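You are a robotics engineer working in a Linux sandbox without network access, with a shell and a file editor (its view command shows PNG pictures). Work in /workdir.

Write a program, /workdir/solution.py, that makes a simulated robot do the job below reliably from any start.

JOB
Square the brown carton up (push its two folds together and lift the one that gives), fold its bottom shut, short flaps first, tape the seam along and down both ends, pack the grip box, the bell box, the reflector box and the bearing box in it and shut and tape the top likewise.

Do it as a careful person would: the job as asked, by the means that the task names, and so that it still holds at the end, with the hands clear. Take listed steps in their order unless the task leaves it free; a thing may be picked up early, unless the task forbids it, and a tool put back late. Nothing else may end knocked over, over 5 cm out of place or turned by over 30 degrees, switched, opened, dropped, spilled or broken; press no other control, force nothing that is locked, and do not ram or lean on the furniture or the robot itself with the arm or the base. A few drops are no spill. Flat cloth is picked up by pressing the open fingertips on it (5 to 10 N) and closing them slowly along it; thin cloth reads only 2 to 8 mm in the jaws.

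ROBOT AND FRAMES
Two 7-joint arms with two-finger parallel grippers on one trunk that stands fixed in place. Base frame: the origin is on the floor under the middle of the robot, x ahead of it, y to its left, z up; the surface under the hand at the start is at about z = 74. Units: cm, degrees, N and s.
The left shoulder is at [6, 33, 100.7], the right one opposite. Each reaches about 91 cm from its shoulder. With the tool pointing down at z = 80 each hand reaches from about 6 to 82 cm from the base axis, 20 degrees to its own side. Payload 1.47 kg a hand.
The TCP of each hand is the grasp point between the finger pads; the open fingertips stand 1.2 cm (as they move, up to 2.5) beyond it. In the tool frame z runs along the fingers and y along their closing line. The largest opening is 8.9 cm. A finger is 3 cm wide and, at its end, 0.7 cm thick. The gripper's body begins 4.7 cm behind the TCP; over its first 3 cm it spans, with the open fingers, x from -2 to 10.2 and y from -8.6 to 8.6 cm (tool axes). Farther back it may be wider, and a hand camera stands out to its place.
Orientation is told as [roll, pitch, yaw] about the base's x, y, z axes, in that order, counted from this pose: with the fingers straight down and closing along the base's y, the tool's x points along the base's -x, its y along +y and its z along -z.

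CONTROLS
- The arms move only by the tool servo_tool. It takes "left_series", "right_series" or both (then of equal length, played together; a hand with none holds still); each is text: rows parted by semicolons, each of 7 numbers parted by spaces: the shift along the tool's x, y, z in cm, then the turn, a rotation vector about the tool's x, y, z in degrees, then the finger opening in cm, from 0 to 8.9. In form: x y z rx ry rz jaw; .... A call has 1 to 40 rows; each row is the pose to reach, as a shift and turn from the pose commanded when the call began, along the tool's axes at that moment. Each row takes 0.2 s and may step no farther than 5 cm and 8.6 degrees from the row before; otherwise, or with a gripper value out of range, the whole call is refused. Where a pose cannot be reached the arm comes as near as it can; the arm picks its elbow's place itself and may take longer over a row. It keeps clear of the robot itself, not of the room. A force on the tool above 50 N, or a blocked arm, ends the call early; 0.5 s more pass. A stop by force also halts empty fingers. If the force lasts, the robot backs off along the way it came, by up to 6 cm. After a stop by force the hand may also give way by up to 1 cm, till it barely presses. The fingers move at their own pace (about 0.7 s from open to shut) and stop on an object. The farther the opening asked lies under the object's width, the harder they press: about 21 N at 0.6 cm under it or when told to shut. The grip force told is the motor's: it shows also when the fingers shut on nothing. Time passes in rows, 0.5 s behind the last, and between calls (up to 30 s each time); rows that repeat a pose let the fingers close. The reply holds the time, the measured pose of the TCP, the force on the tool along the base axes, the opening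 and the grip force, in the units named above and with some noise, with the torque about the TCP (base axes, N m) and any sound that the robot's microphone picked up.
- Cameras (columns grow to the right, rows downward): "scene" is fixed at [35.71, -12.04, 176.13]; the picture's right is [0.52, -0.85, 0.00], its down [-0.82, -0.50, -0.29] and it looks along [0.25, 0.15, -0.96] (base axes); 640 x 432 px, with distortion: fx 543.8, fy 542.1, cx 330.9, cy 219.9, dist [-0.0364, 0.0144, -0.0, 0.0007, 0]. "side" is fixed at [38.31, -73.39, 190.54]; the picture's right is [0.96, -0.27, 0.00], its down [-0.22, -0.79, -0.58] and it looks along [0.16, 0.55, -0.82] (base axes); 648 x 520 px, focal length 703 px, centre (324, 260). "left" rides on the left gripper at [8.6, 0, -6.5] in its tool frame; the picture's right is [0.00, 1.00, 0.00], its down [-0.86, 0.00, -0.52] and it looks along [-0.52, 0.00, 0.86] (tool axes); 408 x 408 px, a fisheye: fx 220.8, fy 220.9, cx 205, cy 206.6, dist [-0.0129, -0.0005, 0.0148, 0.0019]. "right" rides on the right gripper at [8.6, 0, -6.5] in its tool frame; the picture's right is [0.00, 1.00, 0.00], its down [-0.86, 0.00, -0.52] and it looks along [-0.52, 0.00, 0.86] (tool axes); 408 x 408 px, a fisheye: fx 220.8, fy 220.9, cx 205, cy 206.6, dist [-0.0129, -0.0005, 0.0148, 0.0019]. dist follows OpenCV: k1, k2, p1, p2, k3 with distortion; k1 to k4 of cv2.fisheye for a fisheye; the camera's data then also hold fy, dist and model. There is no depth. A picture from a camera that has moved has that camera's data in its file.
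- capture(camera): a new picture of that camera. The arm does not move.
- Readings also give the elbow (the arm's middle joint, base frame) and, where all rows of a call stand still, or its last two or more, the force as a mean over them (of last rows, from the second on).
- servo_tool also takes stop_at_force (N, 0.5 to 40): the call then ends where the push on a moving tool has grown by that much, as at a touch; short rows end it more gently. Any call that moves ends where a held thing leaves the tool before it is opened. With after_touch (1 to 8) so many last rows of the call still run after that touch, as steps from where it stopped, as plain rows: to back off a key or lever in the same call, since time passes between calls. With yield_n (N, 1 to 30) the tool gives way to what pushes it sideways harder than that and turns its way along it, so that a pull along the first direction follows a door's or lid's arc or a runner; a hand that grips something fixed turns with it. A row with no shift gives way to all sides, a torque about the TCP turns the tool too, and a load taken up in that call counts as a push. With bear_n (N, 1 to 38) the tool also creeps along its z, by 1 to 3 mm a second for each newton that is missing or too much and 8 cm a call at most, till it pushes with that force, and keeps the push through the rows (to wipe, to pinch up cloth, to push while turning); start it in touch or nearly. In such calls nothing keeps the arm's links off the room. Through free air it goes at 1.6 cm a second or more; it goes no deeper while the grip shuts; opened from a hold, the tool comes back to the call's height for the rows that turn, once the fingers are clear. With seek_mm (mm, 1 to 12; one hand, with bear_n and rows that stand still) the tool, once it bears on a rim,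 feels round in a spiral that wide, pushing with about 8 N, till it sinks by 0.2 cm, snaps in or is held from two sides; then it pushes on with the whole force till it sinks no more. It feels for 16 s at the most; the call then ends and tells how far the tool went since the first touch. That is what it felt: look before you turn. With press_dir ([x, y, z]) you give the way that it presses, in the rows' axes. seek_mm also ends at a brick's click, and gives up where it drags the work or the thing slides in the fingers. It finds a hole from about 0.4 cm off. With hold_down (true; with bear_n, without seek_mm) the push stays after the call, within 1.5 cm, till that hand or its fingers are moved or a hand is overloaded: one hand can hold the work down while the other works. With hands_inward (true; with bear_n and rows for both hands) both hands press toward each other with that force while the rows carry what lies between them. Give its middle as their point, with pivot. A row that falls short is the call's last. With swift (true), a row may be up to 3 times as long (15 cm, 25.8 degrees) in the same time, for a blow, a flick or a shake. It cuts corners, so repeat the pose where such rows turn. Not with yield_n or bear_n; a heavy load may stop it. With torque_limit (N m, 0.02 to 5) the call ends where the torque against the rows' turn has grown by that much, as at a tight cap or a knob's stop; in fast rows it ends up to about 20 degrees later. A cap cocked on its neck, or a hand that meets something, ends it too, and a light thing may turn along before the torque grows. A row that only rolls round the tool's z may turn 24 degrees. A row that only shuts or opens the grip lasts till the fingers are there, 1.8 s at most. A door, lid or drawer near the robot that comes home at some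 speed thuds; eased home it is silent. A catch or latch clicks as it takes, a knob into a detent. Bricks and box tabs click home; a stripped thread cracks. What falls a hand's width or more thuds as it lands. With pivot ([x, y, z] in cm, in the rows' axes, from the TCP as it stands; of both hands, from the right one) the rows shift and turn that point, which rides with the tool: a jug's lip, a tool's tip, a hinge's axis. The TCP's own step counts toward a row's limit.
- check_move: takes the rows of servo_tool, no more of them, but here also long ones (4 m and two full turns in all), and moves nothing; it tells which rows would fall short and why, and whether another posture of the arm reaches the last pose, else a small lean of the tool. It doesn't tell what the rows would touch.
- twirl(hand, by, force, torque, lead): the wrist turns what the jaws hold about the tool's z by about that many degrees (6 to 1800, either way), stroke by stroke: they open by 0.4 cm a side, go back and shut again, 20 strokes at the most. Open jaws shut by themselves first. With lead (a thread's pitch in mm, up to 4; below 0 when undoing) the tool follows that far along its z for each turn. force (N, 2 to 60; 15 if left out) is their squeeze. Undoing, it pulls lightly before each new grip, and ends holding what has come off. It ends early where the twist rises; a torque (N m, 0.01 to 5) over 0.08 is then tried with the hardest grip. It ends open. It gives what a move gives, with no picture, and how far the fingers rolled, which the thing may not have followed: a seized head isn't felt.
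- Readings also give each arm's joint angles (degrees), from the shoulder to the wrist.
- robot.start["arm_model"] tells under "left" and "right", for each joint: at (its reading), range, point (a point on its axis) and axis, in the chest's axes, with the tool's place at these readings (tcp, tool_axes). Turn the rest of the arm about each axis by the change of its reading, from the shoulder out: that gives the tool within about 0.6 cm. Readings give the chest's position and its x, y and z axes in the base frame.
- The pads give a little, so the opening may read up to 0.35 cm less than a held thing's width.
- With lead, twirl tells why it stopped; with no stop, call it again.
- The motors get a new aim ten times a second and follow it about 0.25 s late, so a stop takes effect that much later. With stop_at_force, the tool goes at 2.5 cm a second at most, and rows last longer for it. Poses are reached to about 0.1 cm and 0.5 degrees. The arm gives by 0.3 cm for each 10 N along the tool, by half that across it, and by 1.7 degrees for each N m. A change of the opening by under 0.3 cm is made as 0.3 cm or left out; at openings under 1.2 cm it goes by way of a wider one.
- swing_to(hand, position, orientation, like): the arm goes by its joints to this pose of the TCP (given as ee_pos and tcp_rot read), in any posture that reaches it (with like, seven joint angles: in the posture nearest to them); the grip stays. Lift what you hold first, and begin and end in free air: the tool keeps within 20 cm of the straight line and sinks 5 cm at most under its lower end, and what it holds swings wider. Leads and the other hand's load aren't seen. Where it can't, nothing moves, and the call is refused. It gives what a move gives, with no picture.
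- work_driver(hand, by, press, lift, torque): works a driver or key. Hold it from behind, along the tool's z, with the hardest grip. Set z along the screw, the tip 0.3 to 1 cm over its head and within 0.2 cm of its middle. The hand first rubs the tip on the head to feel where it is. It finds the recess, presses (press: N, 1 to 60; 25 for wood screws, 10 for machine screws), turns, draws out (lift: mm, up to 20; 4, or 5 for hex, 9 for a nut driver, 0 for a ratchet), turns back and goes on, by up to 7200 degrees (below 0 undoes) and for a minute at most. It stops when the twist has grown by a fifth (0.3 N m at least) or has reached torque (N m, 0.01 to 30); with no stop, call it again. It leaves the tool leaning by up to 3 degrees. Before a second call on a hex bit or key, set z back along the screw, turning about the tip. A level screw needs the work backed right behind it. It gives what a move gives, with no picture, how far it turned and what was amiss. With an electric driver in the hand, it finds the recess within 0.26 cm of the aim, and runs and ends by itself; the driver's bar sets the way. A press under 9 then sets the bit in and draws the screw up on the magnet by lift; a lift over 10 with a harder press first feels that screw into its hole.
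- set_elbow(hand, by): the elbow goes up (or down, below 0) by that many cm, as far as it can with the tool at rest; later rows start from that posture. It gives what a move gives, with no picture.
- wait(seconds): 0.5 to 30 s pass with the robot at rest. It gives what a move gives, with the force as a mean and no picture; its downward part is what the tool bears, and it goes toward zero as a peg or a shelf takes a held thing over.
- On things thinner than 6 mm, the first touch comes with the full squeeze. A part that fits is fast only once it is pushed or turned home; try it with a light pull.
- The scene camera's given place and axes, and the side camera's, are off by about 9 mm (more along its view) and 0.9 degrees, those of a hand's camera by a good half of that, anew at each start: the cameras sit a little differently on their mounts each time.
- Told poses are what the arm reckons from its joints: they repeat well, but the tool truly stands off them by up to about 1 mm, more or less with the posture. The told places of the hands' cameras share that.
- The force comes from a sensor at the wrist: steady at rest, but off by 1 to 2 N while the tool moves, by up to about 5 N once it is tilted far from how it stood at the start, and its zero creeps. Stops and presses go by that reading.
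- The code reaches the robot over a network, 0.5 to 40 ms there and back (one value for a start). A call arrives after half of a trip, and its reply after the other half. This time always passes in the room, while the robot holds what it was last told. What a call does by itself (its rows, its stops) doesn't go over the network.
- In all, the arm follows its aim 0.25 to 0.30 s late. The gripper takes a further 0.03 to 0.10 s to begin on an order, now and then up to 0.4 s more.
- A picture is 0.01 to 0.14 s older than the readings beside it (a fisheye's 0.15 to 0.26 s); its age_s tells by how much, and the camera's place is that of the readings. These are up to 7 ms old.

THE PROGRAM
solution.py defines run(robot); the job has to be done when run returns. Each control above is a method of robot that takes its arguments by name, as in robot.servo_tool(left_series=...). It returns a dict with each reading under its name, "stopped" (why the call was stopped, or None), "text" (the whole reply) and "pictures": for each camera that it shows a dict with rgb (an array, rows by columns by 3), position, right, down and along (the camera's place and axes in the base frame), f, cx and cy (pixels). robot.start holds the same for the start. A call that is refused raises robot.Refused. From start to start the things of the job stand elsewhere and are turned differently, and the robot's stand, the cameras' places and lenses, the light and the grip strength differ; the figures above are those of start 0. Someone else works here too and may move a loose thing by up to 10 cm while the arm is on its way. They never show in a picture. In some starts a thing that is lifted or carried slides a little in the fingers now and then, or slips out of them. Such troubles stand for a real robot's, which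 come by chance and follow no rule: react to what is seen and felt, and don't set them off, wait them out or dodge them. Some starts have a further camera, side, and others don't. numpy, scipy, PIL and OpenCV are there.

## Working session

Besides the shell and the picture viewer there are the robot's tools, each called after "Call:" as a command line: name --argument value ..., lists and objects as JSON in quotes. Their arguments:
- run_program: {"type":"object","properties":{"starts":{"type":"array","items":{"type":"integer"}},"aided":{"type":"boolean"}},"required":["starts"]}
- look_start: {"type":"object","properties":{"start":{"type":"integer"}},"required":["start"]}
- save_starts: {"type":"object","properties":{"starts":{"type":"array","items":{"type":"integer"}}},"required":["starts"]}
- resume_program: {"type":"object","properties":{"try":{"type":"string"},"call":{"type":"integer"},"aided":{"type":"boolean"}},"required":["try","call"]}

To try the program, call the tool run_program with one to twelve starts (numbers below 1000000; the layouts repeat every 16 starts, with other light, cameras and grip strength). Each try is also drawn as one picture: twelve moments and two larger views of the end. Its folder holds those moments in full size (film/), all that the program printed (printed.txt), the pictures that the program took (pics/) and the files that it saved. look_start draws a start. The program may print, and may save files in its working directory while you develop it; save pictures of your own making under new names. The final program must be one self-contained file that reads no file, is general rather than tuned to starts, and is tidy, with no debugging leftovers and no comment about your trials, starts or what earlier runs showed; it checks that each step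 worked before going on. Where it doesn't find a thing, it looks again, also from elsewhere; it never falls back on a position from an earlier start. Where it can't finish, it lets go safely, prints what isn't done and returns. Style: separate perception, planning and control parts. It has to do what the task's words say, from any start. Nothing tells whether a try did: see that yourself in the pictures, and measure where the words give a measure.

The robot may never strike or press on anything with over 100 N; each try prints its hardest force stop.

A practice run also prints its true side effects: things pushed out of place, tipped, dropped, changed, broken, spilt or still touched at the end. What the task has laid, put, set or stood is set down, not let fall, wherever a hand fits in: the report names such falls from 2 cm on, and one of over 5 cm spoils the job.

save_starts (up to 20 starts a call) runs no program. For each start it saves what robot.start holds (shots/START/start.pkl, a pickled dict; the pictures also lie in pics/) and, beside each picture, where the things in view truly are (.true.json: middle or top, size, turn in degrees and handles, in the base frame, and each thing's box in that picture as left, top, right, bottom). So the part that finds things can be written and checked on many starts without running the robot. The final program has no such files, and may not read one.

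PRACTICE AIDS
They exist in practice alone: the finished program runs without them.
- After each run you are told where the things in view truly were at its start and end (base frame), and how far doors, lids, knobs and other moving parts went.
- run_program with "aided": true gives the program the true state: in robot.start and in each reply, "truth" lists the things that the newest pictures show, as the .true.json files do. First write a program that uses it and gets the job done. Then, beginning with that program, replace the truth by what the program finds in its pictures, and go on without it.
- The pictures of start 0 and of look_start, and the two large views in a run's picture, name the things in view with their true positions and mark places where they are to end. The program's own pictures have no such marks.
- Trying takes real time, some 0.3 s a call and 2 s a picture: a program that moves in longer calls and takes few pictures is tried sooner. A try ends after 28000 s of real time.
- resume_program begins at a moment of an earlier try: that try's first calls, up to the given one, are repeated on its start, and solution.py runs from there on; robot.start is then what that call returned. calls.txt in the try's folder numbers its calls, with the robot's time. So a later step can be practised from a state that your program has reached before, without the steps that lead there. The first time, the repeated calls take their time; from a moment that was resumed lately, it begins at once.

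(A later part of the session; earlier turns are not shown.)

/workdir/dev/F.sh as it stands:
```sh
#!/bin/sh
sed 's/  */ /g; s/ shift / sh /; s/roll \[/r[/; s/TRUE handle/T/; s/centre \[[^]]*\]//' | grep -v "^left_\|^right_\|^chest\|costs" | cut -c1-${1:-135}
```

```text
truly, at the start (base frame, cm): grip box middle [72.8, 12.0, 75.9], turned -77.0 degrees; brown carton inside top [67.2, -20.0, 81.3], turned -124.0 degrees; bell box middle [60.2, 9.1, 76.4], turned -77.0 degrees; reflector box middle [62.3, 0.0, 75.7], turned -77.0 degrees; bearing box middle [74.5, 2.9, 75.9], turned -77.0 degrees; brown carton back bottom flap middle [55.8, -29.2, 75.1], turned to 0.0 degrees (shut 90.0, open 0.0); brown carton right bottom flap middle [54.5, -32.0, 74.4], turned to -0.0 degrees (shut 90.0, open 0.0); brown carton right wall middle [61.1, -36.5, 74.4], turned to 2.0 degrees (shut 90.0, open 0.0); brown carton back wall middle [62.8, -34.0, 75.1], turned to 178.0 degrees (shut 90.0, open 0.0); brown carton front bottom flap middle [63.7, -17.7, 74.2], turned to 0.0 degrees (shut 90.0, open 0.0); brown carton right top flap middle [67.7, -41.0, 74.4], turned to -0.0 degrees (shut 90.0, open 0.0); brown carton left bottom flap middle [65.7, -15.4, 74.8], turned to 0.0 degrees (shut 90.0, open 0.0); brown carton back top flap middle [69.7, -38.7, 75.1], turned to 0.0 degrees (shut 90.0, open 0.0); brown carton left wall middle [72.3, -19.9, 74.8], turned to 2.0 degrees (shut 90.0, open 0.0); black spares tray middle [68.5, 6.4, 74.7], turned -77.0 degrees; brown carton front top flap middle [77.6, -27.1, 74.2], turned to 0.0 degrees (shut 90.0, open 0.0)
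truly, at the end (base frame, cm): brown carton middle [61.1, -26.9, 79.0], turned 178.0 degrees; grip box middle [68.4, -20.0, 76.2], turned 177.0 degrees; brown carton inside top [61.3, -19.8, 74.8], turned 178.0 degrees; bell box middle [61.1, -16.5, 76.3], turned -91.0 degrees; reflector box middle [53.7, -23.2, 76.0], turned -2.0 degrees; bearing box middle [60.8, -22.7, 75.8], turned -93.0 degrees; brown carton front top flap middle [61.2, -23.4, 83.8], turned to 90.3 degrees (shut 90.0, open 0.0); brown carton right top flap middle [54.5, -19.4, 83.4], turned to 90.0 degrees (shut 90.0, open 0.0); brown carton right wall middle [50.9, -19.4, 79.0], turned to 88.2 degrees (shut 90.0, open 0.0); brown carton back top flap middle [61.0, -16.1, 83.8], turned to 90.3 degrees (shut 90.0, open 0.0); brown carton left top flap middle [67.7, -20.1, 83.4], turned to 90.0 degrees (shut 90.0, open 0.0); brown carton right bottom flap middle [54.5, -19.4, 74.5], turned to 89.7 degrees (shut 90.0, open 0.0); brown carton front bottom flap middle [61.2, -23.4, 74.2], turned to 90.0 degrees (shut 90.0, open 0.0); brown carton back wall middle [61.1, -12.6, 79.0], turned to 91.8 degrees (shut 90.0, open 0.0); brown carton left wall middle [71.3, -20.1, 79.0], turned to 88.2 degrees (shut 90.0, open 0.0); brown carton back bottom flap middle [61.0, -16.1, 74.2], turned to 90.0 degrees (shut 90.0, open 0.0)
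truly, parts that move: brown carton back bottom flap turns from 90 (shut) to 0 (open) degrees: 0 at the start, 0 to 90.4 on the way, 90 at the end; brown carton right bottom flap turns from 90 (shut) to 0 (open) degrees: -0 at the start, -0 to 143.5 on the way, 89.7 at the end; brown carton right wall turns from 90 (shut) to 0 (open) degrees: 2 at the start, 2 to 135 on the way, 88.2 at the end; brown carton back wall turns from 90 (shut) to 0 (open) degrees: 178 at the start, 45 to 178 on the way, 91.8 at the end; brown carton front bottom flap turns from 90 (shut) to 0 (open) degrees: 0 at the start, 0 to 90.5 on the way, 90 at the end; brown carton right top flap turns from 90 (shut) to 0 (open) degrees: -0 at the start, -0 to 147.9 on the way, 90 at the end; brown carton left bottom flap turns from 90 (shut) to 0 (open) degrees: 0 at the start, 0 to 156.7 on the way, 89.7 at the end; brown carton back top flap turns from 90 (shut) to 0 (open) degrees: 0 at the start, -100.2 to 90.3 on the way, 90.3 at the end
Trying to square the carton up: the fold does not give.
The carton is packed and taped.

start 73: the program ran to its end; ended at 1436 s after 706 calls; force stops 0; side effects: none; picture: runs/051_start73/film.png
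truly, at the start (base frame, cm): brown carton middle [60.1, -15.5, 74.2], turned -82.0 degrees; grip box middle [62.9, 14.9, 75.9], turned -95.0 degrees; brown carton inside top [55.9, -16.1, 81.3], turned -82.0 degrees; bell box middle [49.9, 16.0, 76.4], turned -95.0 degrees; reflector box middle [49.1, 6.8, 75.7], turned -95.0 degrees; bearing box middle [61.6, 5.7, 75.9], turned -95.0 degrees; black spares tray middle [57.0, 10.9, 74.7], turned -95.0 degrees; brown carton front bottom flap middle [51.8, -16.7, 74.2], turned to 0.0 degrees (shut 90.0, open 0.0); brown carton left bottom flap middle [51.8, -13.7, 74.8], turned to 0.0 degrees (shut 90.0, open 0.0); brown carton back bottom flap middle [53.8, -30.6, 75.1], turned to 0.0 degrees (shut 90.0, open 0.0); brown carton right bottom flap middle [54.6, -33.5, 74.4], turned to -0.0 degrees (shut 90.0, open 0.0); brown carton left wall middle [59.7, -12.6, 74.8], turned to 2.0 degrees (shut 90.0, open 0.0); brown carton back wall middle [62.1, -29.4, 75.1], turned to 178.0 degrees (shut 90.0, open 0.0); brown carton right wall middle [62.5, -32.4, 74.4], turned to 2.0 degrees (shut 90.0, open 0.0); brown carton left top flap middle [67.6, -11.4, 74.8], turned to 0.0 degrees (shut 90.0, open 0.0); brown carton front top flap middle [68.4, -14.4, 74.2], turned to 0.0 degrees (shut 90.0, open 0.0)
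truly, at the end (base frame, cm): brown carton middle [55.9, -25.2, 79.0], turned -166.0 degrees; grip box middle [61.5, -17.0, 76.2], turned -165.0 degrees; brown carton inside top [54.2, -18.2, 74.8], turned -166.0 degrees; bell box middle [53.0, -14.9, 76.3], turned 104.0 degrees; reflector box middle [47.7, -23.2, 76.0], turned -165.0 degrees; bearing box middle [54.8, -21.2, 75.8], turned -76.0 degrees; brown carton front top flap middle [55.1, -21.8, 83.8], turned to 90.3 degrees (shut 90.0, open 0.0); brown carton right top flap middle [47.6, -19.7, 83.4], turned to 90.0 degrees (shut 90.0, open 0.0); brown carton right wall middle [44.1, -20.7, 79.0], turned to 88.2 degrees (shut 90.0, open 0.0); brown carton back top flap middle [53.0, -14.8, 83.8], turned to 90.3 degrees (shut 90.0, open 0.0); brown carton left top flap middle [60.5, -16.8, 83.4], turned to 90.0 degrees (shut 90.0, open 0.0); red tape gun middle [62.7, -54.7, 76.9], turned 26.0 degrees; brown carton right bottom flap middle [47.6, -19.7, 74.5], turned to 89.7 degrees (shut 90.0, open 0.0); brown carton front bottom flap middle [55.1, -21.8, 74.2], turned to 90.0 degrees (shut 90.0, open 0.0); brown carton back wall middle [52.1, -11.4, 79.0], turned to 91.8 degrees (shut 90.0, open 0.0); brown carton left wall middle [63.9, -15.9, 79.0], turned to 88.2 degrees (shut 90.0, open 0.0)
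truly, parts that move: brown carton front bottom flap turns from 90 (shut) to 0 (open) degrees: 0 at the start, -0.1 to 90.4 on the way, 90 at the end; brown carton left bottom flap turns from 90 (shut) to 0 (open) degrees: 0 at the start, 0 to 152.3 on the way, 89.7 at the end; brown carton back bottom flap turns from 90 (shut) to 0 (open) degrees: 0 at the start, 0 to 90.4 on the way, 90 at the end; brown carton right bottom flap turns from 90 (shut) to 0 (open) degrees: -0 at the start, -0 to 145.6 on the way, 89.7 at the end; brown carton left wall turns from 90 (shut) to 0 (open) degrees: 2 at the start, 2 to 135 on the way, 88.2 at the end; brown carton back wall turns from 90 (shut) to 0 (open) degrees: 178 at the start, 45 to 178 on the way, 91.8 at the end; brown carton right wall turns from 90 (shut) to 0 (open) degrees: 2 at the start, 2 to 135 on the way, 88.2 at the end; brown carton left top flap turns from 90 (shut) to 0 (open) degrees: 0 at the start, 0 to 142.7 on the way, 90 at the end
Trying to square the carton up: the fold does not give.
Trying to pack the bell box: a hand met something on its way in.
The carton is packed and taped.

start 76: the program ran to its end; ended at 1463 s after 710 calls; force stops 0; side effects: none; picture: runs/051_start76/film.png
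truly, at the start (base frame, cm): brown carton middle [58.2, -14.6, 74.2], turned -97.0 degrees; grip box middle [63.1, 6.9, 75.9], turned 90.0 degrees; brown carton inside top [54.0, -14.1, 81.3], turned -97.0 degrees; bell box middle [76.1, 6.9, 76.4], turned 90.0 degrees; reflector box middle [76.0, 16.2, 75.7], turned 90.0 degrees; bearing box middle [63.5, 16.2, 75.9], turned 90.0 degrees; brown carton front bottom flap middle [49.8, -13.6, 74.2], turned to 0.0 degrees (shut 90.0, open 0.0); brown carton left bottom flap middle [50.6, -10.6, 74.8], turned to 0.0 degrees (shut 90.0, open 0.0); brown carton back bottom flap middle [48.2, -27.5, 75.1], turned to 0.0 degrees (shut 90.0, open 0.0); brown carton left wall middle [58.5, -11.6, 74.8], turned to 2.0 degrees (shut 90.0, open 0.0); brown carton back wall middle [56.5, -28.5, 75.1], turned to 178.0 degrees (shut 90.0, open 0.0); brown carton left top flap middle [66.5, -12.5, 74.8], turned to 0.0 degrees (shut 90.0, open 0.0); brown carton front top flap middle [66.5, -15.6, 74.2], turned to 0.0 degrees (shut 90.0, open 0.0); brown carton back top flap middle [64.8, -29.5, 75.1], turned to 0.0 degrees (shut 90.0, open 0.0)
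truly, at the end (base frame, cm): brown carton middle [59.3, -23.8, 79.0], turned -173.0 degrees; grip box middle [65.7, -16.2, 76.2], turned 9.0 degrees; brown carton inside top [58.3, -16.6, 74.8], turned -173.0 degrees; bell box middle [57.7, -13.6, 76.3], turned -82.0 degrees; reflector box middle [51.3, -21.2, 76.0], turned 9.0 degrees; bearing box middle [58.8, -19.7, 75.8], turned 97.0 degrees; brown carton front top flap middle [58.8, -20.2, 83.8], turned to 90.3 degrees (shut 90.0, open 0.0); brown carton right top flap middle [51.5, -17.4, 83.4], turned to 90.0 degrees (shut 90.0, open 0.0); brown carton right wall middle [48.0, -18.0, 79.0], turned to 88.0 degrees (shut 90.0, open 0.0); brown carton back top flap middle [57.4, -13.1, 83.8], turned to 90.3 degrees (shut 90.0, open 0.0); brown carton left top flap middle [64.7, -15.9, 83.4], turned to 90.0 degrees (shut 90.0, open 0.0); red tape gun middle [66.4, -50.4, 76.9], turned -13.0 degrees; brown carton front bottom flap middle [58.8, -20.2, 74.2], turned to 90.0 degrees (shut 90.0, open 0.0); brown carton back wall middle [56.9, -9.6, 79.0], turned to 92.0 degrees (shut 90.0, open 0.0); brown carton left wall middle [68.2, -15.3, 79.0], turned to 88.0 degrees (shut 90.0, open 0.0); brown carton back bottom flap middle [57.4, -13.1, 74.2], turned to 90.0 degrees (shut 90.0, open 0.0)
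truly, parts that move: brown carton front bottom flap turns from 90 (shut) to 0 (open) degrees: 0 at the start, 0 to 90.4 on the way, 90 at the end; brown carton left bottom flap turns from 90 (shut) to 0 (open) degrees: 0 at the start, 0 to 148.6 on the way, 89.7 at the end; brown carton back bottom flap turns from 90 (shut) to 0 (open) degrees: 0 at the start, 0 to 90.4 on the way, 90 at the end; brown carton left wall turns from 90 (shut) to 0 (open) degrees: 2 at the start, 2 to 135 on the way, 88 at the end; brown carton back wall turns from 90 (shut) to 0 (open) degrees: 178 at the start, 45 to 178 on the way, 92 at the end; brown carton left top flap turns from 90 (shut) to 0 (open) degrees: 0 at the start, 0 to 142.5 on the way, 90 at the end; brown carton front top flap turns from 90 (shut) to 0 (open) degrees: 0 at the start, -99.2 to 90.3 on the way, 90.3 at the end; brown carton back top flap turns from 90 (shut) to 0 (open) degrees: 0 at the start, -100.2 to 90.3 on the way, 90.3 at the end
Trying to square the carton up: the fold does not give.
The carton is packed and taped.
```

```bash
cd /workdir; grep -n "stop:" runs/051_start70/log.txt | wc -l; n=$(grep -n "stop:" runs/051_start70/log.txt | awk -F: 'NR>1 && $1==p+1{c++} {p=$1} c==8{print $1; exit}'); L=$(grep -n "=== 15" runs/051_start70/log.txt | cut -d: -f1); tail -n +$L runs/051_start70/log.txt | head -110 | grep -v "slip \[" | tail -42 | cut -c1-420 | sh dev/F.sh 330 | head -40
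```

```text
16834
right hand out of reach, approached as far as the arm can: row 14 (row 14: the arm would meet the robot's body; short by 0.5 cm and 0.0 degrees)
left joints allow a turn about the tool's z of: [90.0, -260.0]
right joints allow a turn about the tool's z of: [0.0, -250.0]
 stop: right hand out of reach, approached as far as the arm can: row 2 (row 2: the arm would meet the robot's body; short by 0.4 cm and 0.0 degrees) [[71.2, 47.7, -34.7, 88.2, 99.9, 26.1, -89.3], [-137.0, 117.5, 87.5, 168.4, -46.6, 61.6, 80.2]] clock: 1369.7
right hand out of reach, approached as far as the arm can: row 2 (row 2: the arm would meet the robot's body; short by 0.4 cm and 0.0 degrees)
left joints allow a turn about the tool's z of: [90.0, -260.0]
right joints allow a turn about the tool's z of: [0.0, -250.0]
 stop: right hand out of reach, approached as far as the arm can: row 2 (row 2: the arm would meet the robot's body; short by 0.4 cm and 0.0 degrees) [[71.2, 47.7, -34.7, 88.2, 99.9, 26.1, -89.3], [-137.0, 117.5, 87.5, 168.4, -46.6, 61.6, 80.2]] clock: 1370.7
```

```bash
cd /workdir; L=$(grep -n "short by" runs/051_start70/log.txt | head -1 | cut -d: -f1); sed -n "$((L-9)),$((L+1))p" runs/051_start70/log.txt | cut -c1-420 | sh dev/F.sh 300; grep -c "short by" runs/05[01]_start*/log.txt | grep -v ":0"; grep -n "def between" -A22 dev/src/a_geo.py; echo ---48;  sh dev/F.sh 200 < runs/051_start48/log.txt | sed -n '/=== 9/,$p' | grep -v "^ carton\|^ \[\|TRUE \[.*bbf\|^ in " | cut -c1-120 | head -24;  echo ---59;  sh dev/F.sh 200 < runs/051_start59/log.txt | sed -n '/=== 6/,$p' | grep -v "^ carton\|^ \[\|TRUE \[.*bbf" | cut -c1-160 | head -24
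```

```text
 slip [ 0.06 -0. 0.26 1.53] T [ 0.09 -0.06 3.03]  pitch 0.8
 r[ 2. 85.5] 56 F [-0.5 0.2 7.5] n 7.5 sh [ 0. -0.09] w 2.21 26 L [ 0. -0.1 0.1] at [ 2. 0.1 85.35]
 slip [ 0.03 -0. 0.28 1.64] T [0.09 0. 2.95]  pitch 0.5
 r[ 4. 85.5] 51 F [-0.6 0.1 7.1] n 7.1 sh [ 0. -0.05] w 2.21 27 L [-0.1 -0.4 0.3] at [ 4.14 0.13 85.3 ]
 slip [ 0.04 -0. 0.31 1.51] T [0.07 0.01 3.01]  pitch 0.7
 r[ 6. 85.5] 45 F [-0.4 0.3 6.7] n 6.7 sh [ 0. -0.02] w 2.21 28 L [-0.3 -0.2 0. ] at [ 6.13 0.06 85.25]
 slip [ 0.03 -0. 0.12 0.7 ] T [ 0.06 -0.04 2.98]  pitch 0.4
 r[ 8. 85.5] 40 F [-0.4 0.2 6.7] n 6.7 sh [ 0. -0.01] w 2.21 29 L [ 0. -0.5 0.3] at [ 8.17 0.05 85.17]
 press 15 [-0.6] [0.]
 stop: right hand out of reach, approached as far as the arm can: row 14 (row 14: the arm would meet the robot's body; short by 0.5 cm and 0.0 degrees) [[71.2, 47.7, -34.7, 88.2, 99.8, 26.1, -89.3], [-137.0, 117.5, 87.5, 168.4, -46.6, 61.6, 80.2]] clock: 1368.8
runs/051_start70/log.txt:33652
108:def between(start, poses, stride, twist):
109-    """Poses along straight lines through the given ones; a dict of lists, in step for all hands."""
110-    rows = {hand: [] for hand in poses}
111-    for goals in zip(*poses.values()):
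112-        ends = {hand: (rows[hand][-1] if rows[hand] else start[hand], goal) for hand, goal in zip(poses, goals)}
113-        count = max(1, *(math.ceil(span(a, b, stride, twist)) for a, b in ends.values()))
114-        for hand, (a, b) in ends.items():
115-            turn = turn_between(a.R, b.R)
116-            rows[hand] += [Pose(a.p + k * (b.p - a.p), turned(a.R, k * turn), b.jaw)
117-                           for k in np.arange(1, count + 1) / count]
118-    return rows
---48
=== 9 pack the grip box: call 363 clock 777.4 cpu 51
 find grip box [ 62. 15.4 -93.2 10.4 4.8 3. ] 0.92 68 TRUE [62.0, 15.3, 75.9] 177.0 tilt 0
 confirm [-0.1 -0.3 -0.2] 0.99 75
 stop: stopped in row 4 (left hand): the force on the tool changed by as much as was asked; the commanded pose now lies 
Trying to pack the grip box: a hand met something on its way in.
 find grip box [ 58.9 15.6 -93.3 10.4 4.8 3. ] 0.96 91 TRUE [59.0, 15.6, 75.9] 177.0 tilt 0
 confirm [-0.1 -0.3 -0. ] 0.84 64
 stop: stopped in row 5 (left hand): the force on the tool changed by as much as was asked; the commanded pose now lies 
Trying to pack the grip box: a hand met something on its way in.
 find grip box [ 59. 15.6 -93.4 10.4 4.8 3. ] 0.95 70 TRUE [59.0, 15.6, 75.9] 177.0 tilt 0
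 confirm [-0.2 -0.3 0. ] 0.97 74
 stop: stopped in row 5 (left hand): the force on the tool changed by as much as was asked; the commanded pose now lies 
Trying to pack the grip box: a hand met something on its way in.
 find grip box [ 59. 15.6 -93.3 10.4 4.8 3. ] 0.93 69 TRUE [59.0, 15.6, 75.9] 177.0 tilt 0
 confirm [-0.2 -0.3 -0.2] 0.96 73
 stop: stopped in row 5 (left hand): the force on the tool changed by as much as was asked; the commanded pose now lies 
Trying to pack the grip box: a hand met something on its way in.
 find grip box [ 59. 15.6 -93.4 10.4 4.8 3. ] 0.91 67 TRUE [59.0, 15.6, 75.9] 177.0 tilt 0
 confirm [-0.2 -0.3 -0.2] 0.88 67
 stop: stopped in row 5 (left hand): the force on the tool changed by as much as was asked; the commanded pose now lies 
Trying to pack the grip box: a hand met something on its way in.
 find grip box [ 59. 15.6 -93.5 10.4 4.8 3. ] 0.92 68 TRUE [59.0, 15.6, 75.9] 177.0 tilt 0
 confirm [-0.2 -0.2 0. ] 0.97 74
 stop: stopped in row 5 (left hand): the force on the tool changed by as much as was asked; the commanded pose now lies 
---59
=== 6 tape the bottom: call 187 clock 461.8 cpu 34
 find tape gun [ 56.7 -41.9 -4.8] 0.95 130 TRUE [56.4, -41.9, 76.9] -5.0 tilt 0
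 confirm [-0. -0. 0.1] 0.96 113
 slip [-0.12 0. -0.04 -0.61] T [-0.24 -0.02 2.82]  pitch -1.3
 confirm [-0. 0. -0.4] 0.99 88
 stop: stopped in row 9 (right hand): the held thing left the tool; the commanded pose is now the measured one
 press 15 [-5.1] [0.]
 press 15 [0.1] [-0.41]
 stop: stopped in row 2 (left hand): the held thing left the tool; the commanded pose is now the measured one
Trying to tape the bottom: the tape gun has slipped out of the hand.
 in <lambda>:1885 > tape:2179 > draw_tape:2193 > check_hold:1764 call 216
 find tape gun [ 56.7 -41.9 -4.8] 0.0 0 TRUE [82.6, 1.0, 76.9] -117.0 tilt 0
 find tape gun [ 75.6 -23.8 61.4] 0.28 49 TRUE [82.6, 1.0, 76.9] -117.0 tilt 0
 find tape gun [ 66.6 -14.2 1.6] 0.41 101 TRUE [82.6, 1.0, 76.9] -117.0 tilt 0
 find tape gun [ 83. 1.5 -116.9] 0.85 208 TRUE [82.6, 1.0, 76.9] -117.0 tilt 0
Trying to tape the bottom: it is out of reach.
 in <lambda>:1885 > tape:2157 > return_gun:2143 > choose:1360 > rank:1356 > cheapest:1350 call 239
 find tape gun [ 82.9 0.9 -116.8] 0.9 114 TRUE [82.6, 1.0, 76.9] -117.0 tilt 0
Trying to tape the bottom: it is out of reach.
 in <lambda>:1885 > tape:2157 > return_gun:2143 > choose:1360 > rank:1356 > cheapest:1350 call 244
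 find tape gun [ 82.8 1. -116.9] 0.94 118 TRUE [82.6, 1.0, 76.9] -117.0 tilt 0
Trying to tape the bottom: it is out of reach.
 in <lambda>:1885 > tape:2157 > return_gun:2143 > choose:1360 > rank:1356 > cheapest:1350 call 251
 find tape gun [ 82.9 0.9 -116.9] 0.91 112 TRUE [82.6, 1.0, 76.9] -117.0 tilt 0
```

```bash
cd /workdir; for s in 61 63 68 70 73; do echo "--- $s"; sh dev/F.sh 200 < runs/051_start$s/log.txt | grep -v "^ carton\|^ \[\|TRUE \[.*bbf\|inside" | grep -B5 -A3 "Trying to pack" | cut -c1-130; done; echo --- 66;  sh dev/F.sh 200 < runs/051_start66/log.txt | grep -B11 -A1 "Trying to tape" | cut -c1-130; grep -h "gave" runs/051_start*/log.txt | sh dev/F.sh 200 | awk '{printf "%s %s |", $2,$3} END{print ""}'
```

```text
--- 61
 confirm [0.1 0. 0.1] 0.98 59
=== 12 pack the bearing box: call 484 clock 995.2 cpu 58
 find bearing box [ 70. 18.3 -94.1 4.6 4.6 3. ] 0.85 44 TRUE [69.9, 18.2, 75.9] -94.0 tilt 0
 confirm [-0.1 0.1 -0.6] 1.0 67
 width 0.0
Trying to pack the bearing box: it is not between the fingers.
 in <lambda>:1894 > pack:2223 > bring:2238 > check_grip:2260 call 496
 find bearing box [ 71.5 26.3 -186. 4.6 4.6 3. ] 0.96 50 TRUE [71.4, 26.0, 75.9] -97.0 tilt 0
 confirm [-0.1 -0.3 -1.1] 1.0 52
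--- 63
 folded False [-1. 0. 3.7] [-0.3 0.9 4.5]
=== 9 pack the grip box: call 360 clock 799.4 cpu 54
 find grip box [ 55.4 18.3 -92.2 10.4 4.8 3. ] 0.89 66 TRUE [55.2, 18.2, 75.9] -2.0 tilt 0
 confirm [-0.4 0. -0.1] 0.9 70
 stop: stopped in row 4 (left hand): the force on the tool changed by as much as was asked; the commanded pose now lies on the row
Trying to pack the grip box: a hand met something on its way in.
 in <lambda>:1894 > pack:2223 > bring:2235 > feel_in:1561 call 370
 find grip box [ 53.4 14.5 -90.7 10.4 4.8 3. ] 0.91 82 TRUE [53.3, 14.5, 75.9] -1.0 tilt 0
 confirm [-0.4 -0.1 -0.1] 0.91 70
--- 68
 width 5.41
=== 11 pack the reflector box: call 443 clock 935.5 cpu 60
 find reflector box [64.6 7.7 7.3 6.6 4.4 2.6] 0.79 50 TRUE [64.5, 7.7, 75.7] -83.0 tilt 0
 confirm [-0.1 -0. -0.4] 0.82 56
 width 0.0
Trying to pack the reflector box: it is not between the fingers.
 in <lambda>:1894 > pack:2223 > bring:2238 > check_grip:2260 call 455
 find reflector box [69.1 16. 4.4 6.6 4.4 2.6] 0.91 53 TRUE [69.0, 15.9, 75.7] -86.0 tilt 0
 confirm [-0. -0.1 0.1] 0.74 34
--- 70
 width 5.41
=== 11 pack the reflector box: call 442 clock 947.3 cpu 61
 find reflector box [ 64. 2.3 -93.6 6.6 4.4 2.6] 0.9 52 TRUE [63.9, 2.3, 75.7] -4.0 tilt 0
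 confirm [-0.1 0.1 -0.3] 0.77 62
 width 0.0
Trying to pack the reflector box: it is not between the fingers.
 in <lambda>:1894 > pack:2223 > bring:2238 > check_grip:2260 call 454
 find reflector box [ 57.7 8.6 -97.1 6.6 4.4 2.6] 0.78 46 TRUE [57.7, 8.5, 75.7] -7.0 tilt 0
 confirm [ 0. -0.1 0. ] 0.79 50
--- 73
 confirm [-0. -0.1 -0.1] 0.88 71
=== 10 pack the bell box: call 412 clock 871.0 cpu 56
 find bell box [ 50. 16.1 -95.1 5.4 5.4 4. ] 0.85 51 TRUE [49.9, 16.0, 76.4] -95.0 tilt 0
 confirm [-0.1 -0.1 0.2] 0.89 54
 stop: stopped in row 5 (left hand): the force on the tool changed by as much as was asked; the commanded pose now lies on the row
Trying to pack the bell box: a hand met something on its way in.
 in <lambda>:1894 > pack:2223 > bring:2235 > feel_in:1561 call 422
 find bell box [ 57.1 16.5 -93.6 5.4 5.4 4. ] 1.0 61 TRUE [57.2, 16.4, 76.4] -93.0 tilt 0
 confirm [ 0.1 -0.1 -0.2] 0.87 53
--- 66
 r[11.5 87.8] 40 F [ 2.4 -0. -0.1] n 2.4 sh [0.25 0.08] w 2.23 15 L [0.9 0.1 2.9] at [11.13 -0.08 88.27]
 r[11.5 87.8] 40 F [ 3.1 0.1 -0.3] n 3.1 sh [-0.02 0.08] w 2.23 15 L [ 1.2 -0.1 2.9] at [10.95 -0.05 88.18]
 r[11.5 87.8] 40 F [ 3. 0.1 -0.6] n 3.0 sh [-0.21 0.08] w 2.23 15 L [ 1.1 -0.2 2.9] at [10.78 -0.03 88.15]
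 r[11.5 87.8] 40 F [3.3 0.1 0.2] n 3.3 sh [-0.42 0.08] w 2.23 15 L [ 1.1 -0.3 2.9] at [10.55 -0.06 88.22]
 r[11.5 87.8] 40 F [ 3. 0.3 -0.3] n 3.0 sh [-0.6 0.08] w 2.23 15 L [ 1.2 -0.4 2.8] at [10.38 -0.05 88.2 ]
 r[11.5 87.8] 40 F [ 3.4 0.2 -0.1] n 3.4 sh [-0.8 0.08] w 2.23 15 L [ 1.5 -0.2 2.9] at [10.19 -0.06 88.17]
 r[11.5 87.8] 40 F [ 2.6 0.2 -0.5] n 2.6 sh [-0.97 0.08] w 2.23 15 L [ 1.3 -0.1 2.9] at [10. -0.04 88.2 ]
 r[11.5 87.8] 40 F [ 2.8 0.1 -0.2] n 2.8 sh [-1.22 0.08] w 2.23 15 L [ 1.2 -0.1 3. ] at [ 9.77 -0.02 88.2 ]
 slip [-0.1 -0. -0.25 -3.09] T [-0.21 0.11 2.61]  pitch -2.5
 slip [-0.17 -0. -0.16 -2.38] T [-0.22 0.1 2.61]  pitch -2.2
 laid 0 [-0.5 0. -3.5]
Trying to tape the bottom: the roller does not press on the carton.
 in <lambda>:1885 > tape:2179 > draw_tape:2200 > roll:1855 > bear_on:1844 call 290
-0.15 34 |-0.1 34 |-0.15 34 |-0.1 34 |-0.15 34 |-0.1 34 |-0.15 34 |-0.1 34 |-0.15 34 |-0.15 34 |-0.1 34 |-0.15 34 |-0.1 34 |-0.15 34 |-0.15 34 |-0.1 34 |-0.15 34 |-0.1 34 |-0.15 34 |-0.1 34 |-0.15 34 |-0.1 34 |
```

```bash
cd /workdir; sh dev/F.sh 200 < runs/051_start66/log.txt | grep -B18 "Trying to tape" | head -8 | cut -c1-170; grep -n "while " dev/src/[a-i]_*.py; grep -n "^def \|^class \|    def " dev/src/e_plan.py | awk -F'[:( ]+' '{printf "%s:%s ", $1, ($2=="def"||$2=="class")?$3:$3} END{print ""}'; sed -n '/^def pick_plans/,/^def push_plans/p' dev/src/e_plan.py; sed -n '/    def packing/,$p' dev/src/e_plan.py
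```

```text
 r[11.5 90.2] 40 F [ 5.4 -0.5 -0.1] n 5.4 sh [0.3 0.08] w 2.23 14 L [-1.6 -0.4 15.2] at [11.6 -0.11 90.35]
 slip [-0.11 -0. -0.22 -2.93] T [-0.25 0.18 2.63]  pitch -2.6
 r[11.5 89.4] 40 F [ 4.4 -0.4 0.3] n 4.4 sh [0.32 0.08] w 2.23 14 L [-1.6 -0.3 15.2] at [11.53 -0.11 89.53]
 slip [-0.16 -0. -0.17 -3.21] T [-0.24 0.1 2.55]  pitch -3.1
 r[11.5 88.6] 40 F [ 5.2 -0.3 0.6] n 5.2 sh [0.25 0.08] w 2.29 15 L [-1.4 -0.4 14.9] at [11.49 -0.11 88.72]
 slip [-0.12 -0. -0.21 -3.46] T [-0.28 0.19 2.65]  pitch -2.5
 stop: stopped in row 5 (left hand): the held thing left the tool; the commanded pose is now the measured one
 r[11.5 87.8] 40 F [ 2.4 -0. -0.1] n 2.4 sh [0.25 0.08] w 2.23 15 L [0.9 0.1 2.9] at [11.13 -0.08 88.27]
dev/src/c_see.py:219:    while len(places) < 4 and scores.max() > 0.25:
dev/src/e_plan.py:120:    """Pushes the flat carton's folds together and lifts the right one, while both move to the right."""
dev/src/e_plan.py:285:    """The fingers stand wide enough to land on the flaps while these still gape."""
dev/src/f_rig.py:78:        while any(rows.values()):
9:finger_length 14:hand_points 25:touching 31:leaning 36:tipped 42:both 47:one 52:plan_at 57:paths_of 66:offset 70:slide_plans 72:plan 73:pose 84:edge_pose 90:stop_pose 97:high_fold 101:lift_pose 107:cradle_pose 119:opening_plan 121:pose 127:arc 138:overbend_plan 140:pose 144:beside 157:squeeze_plans 163:plan 164:pose 180:stand_up_plans 185:flip_plans 191:carry_plans 197:flap_pose 203:folding_plan 211:short_flap_plans 214:plan 215:pose 227:long_hinge 232:long_flap_plans 233:plan 234:pose 242:flare_plans 244:plan 245:pose 256:haul_plan 264:carton_haul_plans 271:gun_haul_plans 276:hold_plan 284:first_hold_plans 289:second_hold_plans 301:holding 306:slipped 312:rolling_axes 317:gun_plans 319:plan 337:tape_track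 342:station 356:roller_pose 360:roller_give 366:tape_plans 367:plan 387:box_pose 393:pick_plan 400:put_plan 402:pose 411:room_inside 420:push_plans 425:plan 426:pose 441:free_places 443:cost 454:put_choices 456:tightness 468:inside_view 480:swept 486:key_poses 491:berth 499:Planner 502:__init__ 505:crowding 508:overhang 512:cost 518:spare 529:least 533:cheapest 546:rank 551:choose 555:_search 564:opening_spot 574:cost 589:work_spot 599:cost 615:_takings 621:taking 626:_picks 635:_packings 644:packing 653:way 
    def packing(self, box, spot, packed, carton):
        """The best plans to pick a box up (in the base frame) and to put it in (in the carton's)."""
        options = list(self._packings(box, spot, packed, carton.spot))
        if not options:
            raise Failed('there is no room for it')
        best = self.cheapest([costs[0] for costs, *_ in options],
                             lambda i: (options[i][1], plan_at(carton.spot, options[i][2])))
        return options[best][1:]

    def way(self, start, goal, outline, bend, ignore=()):
        """Spots by which a thing with this outline is slid and turned from start to goal, clear of other things."""
        shares = np.linspace(0, 1, 16)
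        ways = [np.array([Spot(*start.toward(goal, k ** late)[:2], start.toward(goal, k).yaw) for k in shares])
                + np.sin(np.pi * shares)[:, None] * bend * aside for late in (1, 3, 0.4) for aside in (0 * Y, -Y, Y, -X, X)]
        costs = [(self.crowding(outline, way, ignore) + self.overhang(outline, way)).sum() + 0.15 * i
                 for i, way in enumerate(ways)]
        return [Spot(*spot) for spot in ways[np.argmin(costs)]]
```

```bash
cd /workdir; sed -n '1,68p;254,275p;299,336p;378,410p;478,563p;615,643p' dev/src/e_plan.py
```

```text
# ======================================================================================
# Planning: the hands' paths for each step
# ======================================================================================
# A plan maps the names of its stages to the poses of each hand in that stage. It is drawn up in the frame
# of the thing that is worked on. A carton's x runs along its long walls, to the end that the left hand takes.

def finger_length(jaw):
    """How far the fingertips stand beyond the TCP."""
    return math.sqrt(5.5 ** 2 - (jaw / 2 - 0.85) ** 2) - 2.95


def hand_points(jaw):
    """Points on the outside of a hand, in its tool frame."""
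    tip, half = finger_length(jaw), jaw / 2
    link = [np.interp(jaw, (0, 5, 8.9), values) for values in ((5.1, 7.2, 8.4), (-3.7, -5.1, -6.8))]
    side = [(x, half + y, tip + z) for x in (-1.5, 1.5) for y, z in ((0.7, 0), (1.3, -1.2), (1.3, -4.3))]
    side += [(-0.8, *link), (0.8, *link), (-2, 4.7, -4.7), (3.3, 4.7, -4.7), (-3.2, 4.5, -12), (3.7, 4.5, -12),
             (-5.6, 1.6, -8), (-5.6, 1.6, -10), (-5.6, 1.6, -12), (9.3, 1.3, -6.5), (11, 1.3, -8.3), (-3, 3, -18),
             (3, 3, -18), (-4, 4, -25), (4, 4, -25)]
    return np.vstack([side, np.multiply(side, [1, -1, 1])])


def touching(point, normal, R, jaw=0.0):
    """The pose in which the fingertips, centred over point, just touch the plane with that normal."""
    stand_off = 1.5 * abs(R[:, 0] @ normal) + (jaw / 2 + 0.65) * abs(R[:, 1] @ normal)
    return Pose(point + stand_off * normal - finger_length(jaw) * R[:, 2], R, jaw)


def leaning(toward, lean, camera):
    """Tool axes with the fingers down, the wrist leaning toward one side and the camera on another."""
    return axes_from(-Z * cos(lean) - toward * sin(lean), camera)


def tipped(pose, toward, angle):
    """The pose with its wrist tipped toward a side, about the pads."""
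    R = rot(np.cross(Z, toward), angle) @ pose.R
    return Pose(pose.p + 1.5 * (pose.R[:, 2] - R[:, 2]), R, pose.jaw)


def both(pose_of, values):
    """A stage with pose_of(hand, *value) for each hand and value."""
    return {hand: [pose_of(hand, *value) for value in values] for hand in HANDS}


def one(hand, **stages):
    """A plan for one hand."""
    return {name: {hand: poses} for name, poses in stages.items()}


def plan_at(spot, plan):
    return {name: {hand: [spot.pose(pose) for pose in poses] for hand, poses in stage.items()}
            for name, stage in plan.items()}


def paths_of(*plans):
    paths = {}
    for plan in plans:
        for stage in plan.values():
            for hand, poses in stage.items():
                paths.setdefault(hand, []).extend(poses)
    return paths


def offset(stage, shifts):
    return {hand: [shifted(pose, shifts[hand]) for pose in poses] for hand, poses in stage.items()}



def haul_plan(grasp, way, rise):
    """The right hand takes a thing by that grasp and slides it along these spots (in the base frame)."""
    over = shifted(grasp, -rise * grasp.R[:, 2])
    return one('right', over=[way[0].pose(over)], down=[way[0].pose(grasp)],
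               slide=[spot.pose(grasp._replace(jaw=0.0)) for spot in way],
               away=[way[-1].pose(grasp), way[-1].pose(over)])


def carton_haul_plans(carton, way):
    """The standing carton is taken by its open long flap on the right hand's side."""
    hinge, out = long_hinge('right', carton.middle)
    along = Z * cos(carton.right_flap) - out * sin(carton.right_flap)
    return [haul_plan(Pose(hinge + along * (FLAP - 1.4), axes_from(-along, -X), 4.5), way, 7)]


def gun_haul_plans(way):
    return [haul_plan(Pose(vec(2.6, 0, TABLE + 3.1), leaning(-X, lean, camera), 5.0), way, 17)
            for lean in (0, 20) for camera in (X, -X)]




def holding(axes, point, place):
    """The hand's pose when the gun has these axes and this point of it is at that place."""
    return Pose(place + axes @ (GRASP.p - point), axes @ GRASP.R, 0.0)


def slipped(pose, slip):
    """The hand's pose that makes up for the gun's slip: its shift and its pitch, in its own axes."""
    axes = pose.R @ GRASP.R.T @ rot(Y, -slip[3])
    return Pose(pose.p - axes @ slip[:3], axes @ GRASP.R, pose.jaw)


def rolling_axes(pitch):
    """The gun's axes as it is drawn along x, its handle leading and pitch degrees up."""
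    return axes_from(Y, -X * cos(pitch) - Z * sin(pitch))


def gun_plans():
    """Takes the gun and tips it up about the rim of its roller; held flat, it would twist out of the pads."""
    def plan(swivel, share):
        turn = turn_between(np.eye(3), rot(Z, 180 + swivel) @ rolling_axes(35))
        foot, tipping = level(ROLLER), []
        for k in np.linspace(0, share, 17):
            axes = turned(np.eye(3), k * turn)
            rise = ROLLER_RADIUS * math.hypot(*axes[2, :2]) - 0.2 * (k > 0)
            tipping.append(holding(axes, foot, foot + Z * (TABLE + rise)))
        grasp = tipping[0]._replace(jaw=5.0)
        return one('right', over=[shifted(grasp, -16 * grasp.R[:, 2])], near=[shifted(grasp, -5 * grasp.R[:, 2])],
                   down=[grasp], tip=tipping, away=[shifted(tipping[-1], 9 * Z - 3 * X)])

    return [plan(swivel, share) for swivel, share in ((0, 0.75), (-15, 0.72), (15, 0.75), (-30, 0.68), (-45, 0.66),
                                                      (-30, 0.6))]


Station = namedtuple('Station', 'centre normal pitch push')



# The hand fits in only near the carton's middle, so a box that belongs at an end is set down there and pushed on.
# The tall bell box stays in the middle, out of the short flaps' way.
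Slot = namedtuple('Slot', 'set_at across home')
SLOTS = {'grip box': Slot((-1.3, -1.6, -1.9), 0.3, -7.3), 'bell box': Slot((0.2, 0.7, -0.3, 1.2, -0.8), -3.6, None),
         'reflector box': Slot((1.8, 1.5, 2.1), 3.0, 7.2), 'bearing box': Slot((0, 0.5, -0.5, 1.0, -1.0), 3.0, None)}
FLARE = 54


def box_pose(box, tilt, floor, jaw):
    """The hand on a box, in the box's frame: the jaws close along y and the fingers tilt toward x."""
    R = leaning(-X, tilt, X)
    return Pose(Z * (floor + box.size[2] - 0.8) - (finger_length(box.size[1]) - 0.9) * R[:, 2], R, jaw)


def pick_plan(box, tilt, spot, toward, lean):
    """Takes a box from its spot (in the base frame); the wrist leans toward the shoulder, and more so higher up."""
    down = tipped(spot.pose(box_pose(box, tilt, TRAY_FLOOR, box.size[1] + 1.7)), toward, lean)
    near, over = shifted(down, 3.5 * Z), tipped(shifted(down, 19 * Z), toward, 12)
    return one('left', over=[over], near=[near], down=[down], lift=[pose._replace(jaw=0.0) for pose in (near, over)])


def put_plan(box, tilt, roll, place):
    """Sets a box down at a place in the carton; the wrist rolls toward the robot, and leans more higher up."""
    def pose(up, jaw=0.0):
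        return tipped(place.pose(box_pose(box, tilt, CARTON_FLOOR + up, jaw)), X, roll)

    loose = box.size[1] + 0.9
    above = tipped(pose(18.5), X - Y, 14)
    return one('left', above=[above], inside=[pose(6.5)], set=[pose(box.size[1] / 2 * sin(abs(roll)))],
               rise=[pose(3.2, loose)], away=[pose(6.5, loose), above._replace(jaw=loose)])




def swept(poses, held=None):
    """Points on a hand at these poses, and on what it carries (given in its tool frame)."""
    return np.vstack([pose.p + part @ pose.R.T for pose in poses for part in (hand_points(pose.jaw), held)
                      if part is not None])


def key_poses(plan, hand, leave_out=()):
    return [pose for name, stage in plan.items() if name not in leave_out
            for poses in [stage.get(hand, [])] for pose in poses[:0:-4] + poses[:1]]


def berth(points, size, spots):
    """The cost of the points' nearness to a carton of this size, for each of its spots."""
    spots, points = np.atleast_2d(spots), points[points[:, 2] < TABLE + size[2] + 1]
    local = (points[:, :2] @ [1, 1j] - spots[:, :2] @ [[1], [1j]]) * np.exp(-1j * np.radians(spots[:, 2:]))
    apart = np.maximum(np.abs(local.real) - size[0] / 2, np.abs(local.imag) - size[1] / 2).min(1, initial=5)
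    return 10 * np.exp(-np.maximum(apart, -3) / 0.7)


class Planner:
    """Weighs plans by the arms' reach and by how near they come to other things."""

    def __init__(self, models, bench):
        self.models, self.bench = models, bench

    def crowding(self, points, spots, ignore=()):
        return 20 * np.exp(-self.bench.clearance(points, spots, ignore) / 0.7)

    def overhang(self, points, spots):
        reach = (np.exp(1j * np.radians(spots[:, 2:])) * (points[:, :2] @ [1, 1j])).real.min(1)
        return np.exp(np.minimum(self.bench.edge - spots[:, 0] - reach, 9))

    def cost(self, plan, spots, held=None, ignore=()):
        """The plan's cost at each of the spots; high over the work, a hand may fall a little short."""
        spots = np.atleast_2d(np.asarray(spots, float))
        turns = Rotation.from_euler('z', spots[:, 2:], degrees=True).as_matrix()
        total = np.zeros(len(spots))

        def spare(hand, poses):
            places, pointing = (np.einsum('nij,mj->nmi', turns, part)
                                for part in ([pose.p for pose in poses], [pose.R[:, 2] for pose in poses]))
            return self.models[hand].spare(places + level(spots)[:, None], pointing).min(1)

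        for hand in paths_of(plan):
            poses, working = key_poses(plan, hand), key_poses(plan, hand, ('over', 'away'))
            reach = np.minimum(spare(hand, working), spare(hand, poses) + 3)
            total += 6 * np.exp(-np.maximum(reach, -12) / 1.2) + self.crowding(swept(poses, held), spots, ignore)
        return total

    def least(self, plans, spots, **more):
        """The cost of the best of the plans at each spot; the earlier ones are preferred."""
        return np.min([self.cost(plan, spots, **more) + 0.1 * i for i, plan in enumerate(plans)], 0)

    def cheapest(self, costs, plans_of):
        """The number of the cheapest option, counting the joints' strain over its plans in the base frame."""
        best, least = None, 100
        for i in np.argsort(costs)[:30]:
            if costs[i] < least:
                strain = sum(self.models[hand].posture(path)[1] for hand, path in paths_of(*plans_of(i)).items())
                if strain < 40 and costs[i] + strain < least:
                    best, least = i, costs[i] + strain
        print('  costs', np.round(costs, 1) if len(costs) < 14 else '', 'chose', best, round(least, 1))  #DEV
        if best is None:
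            raise Failed('it is out of reach')
        return best

    def rank(self, plans, spot, then=(), **more):
        """The number of the best of the plans at a spot, with those that the hands follow after it."""
        costs = [self.cost(plan, spot, **more)[0] + 0.1 * i for i, plan in enumerate(plans)]
        return self.cheapest(costs, lambda i: (plan_at(spot, plans[i]), *then))

    def choose(self, plans, spot, **more):
        """The best of the plans, in the base frame."""
        return plan_at(spot, plans[self.rank(plans, spot, **more)])

    def _search(self, cost, low, high):
        """The spot of least cost within these bounds, by ever finer grids."""
        best, half = np.add(low, high) / 2, np.subtract(high, low) / 2
        for count in (13, 7, 5):
            grid = np.stack(np.meshgrid(*[np.linspace(-1, 1, count)] * 3), -1).reshape(-1, 3)
            spots = np.clip(best + grid * half, low, high)
            best, half = spots[cost(spots).argmin()], half * 2 / (count - 1)
        return Spot(*best)

    def _takings(self, spot, cartons):
        """The ways to take the gun from its spot, each after its costs for these spots of the carton."""
        for i, plan in enumerate(plan_at(spot, plan) for plan in gun_plans()):
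            yield (self.cost(plan, HERE, HELD_GUN, ['tape gun']) + 0.1 * i
                   + berth(swept(key_poses(plan, 'right'), HELD_GUN), SHUT_SIZE, cartons)), plan

    def taking(self, spot, carton, then):
        """The best plan to take the gun from its spot, with the plan that the hand follows after it."""
        costs, plans = zip(*self._takings(spot, carton.spot))
        return plans[self.cheapest(np.ravel(costs), lambda i: (plans[i], then))]

    def _picks(self, box, tilt, spot, cartons):
        """The ways to pick a box up at this tilt, each after its costs for these spots of the carton."""
        toward = level(self.models['left'].shoulder - spot.centre)
        for turn in range(0, 360, 90 if box.size[0] == box.size[1] else 180):
            plans = [pick_plan(box, tilt, spot._replace(yaw=spot.yaw + turn), toward, lean) for lean in (0, 6, 12)]
            costs = [self.cost(plan, HERE, ignore=['tray', box.name])[0] + 0.7 * i for i, plan in enumerate(plans)]
            plan = plans[np.argmin(costs)]
            yield min(costs) + berth(swept(key_poses(plan, 'left')), FLARED_SIZE, cartons), plan

    def _packings(self, box, spot, packed, cartons):
        """The pairs of plans to pick a box up and put it in, each after its costs for these spots of the carton."""
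        places = free_places(box, packed)
        for tilt in range(0, 29, 4):
            puts = [(room + self.cost(plan, cartons, ignore=self.bench.layers), plan)
                    for room, plan in put_choices(box, tilt, places)]
            for picking, pick in self._picks(box, tilt, spot, cartons) if puts else ():
                yield from ((picking + putting, pick, put) for putting, put in puts)
```

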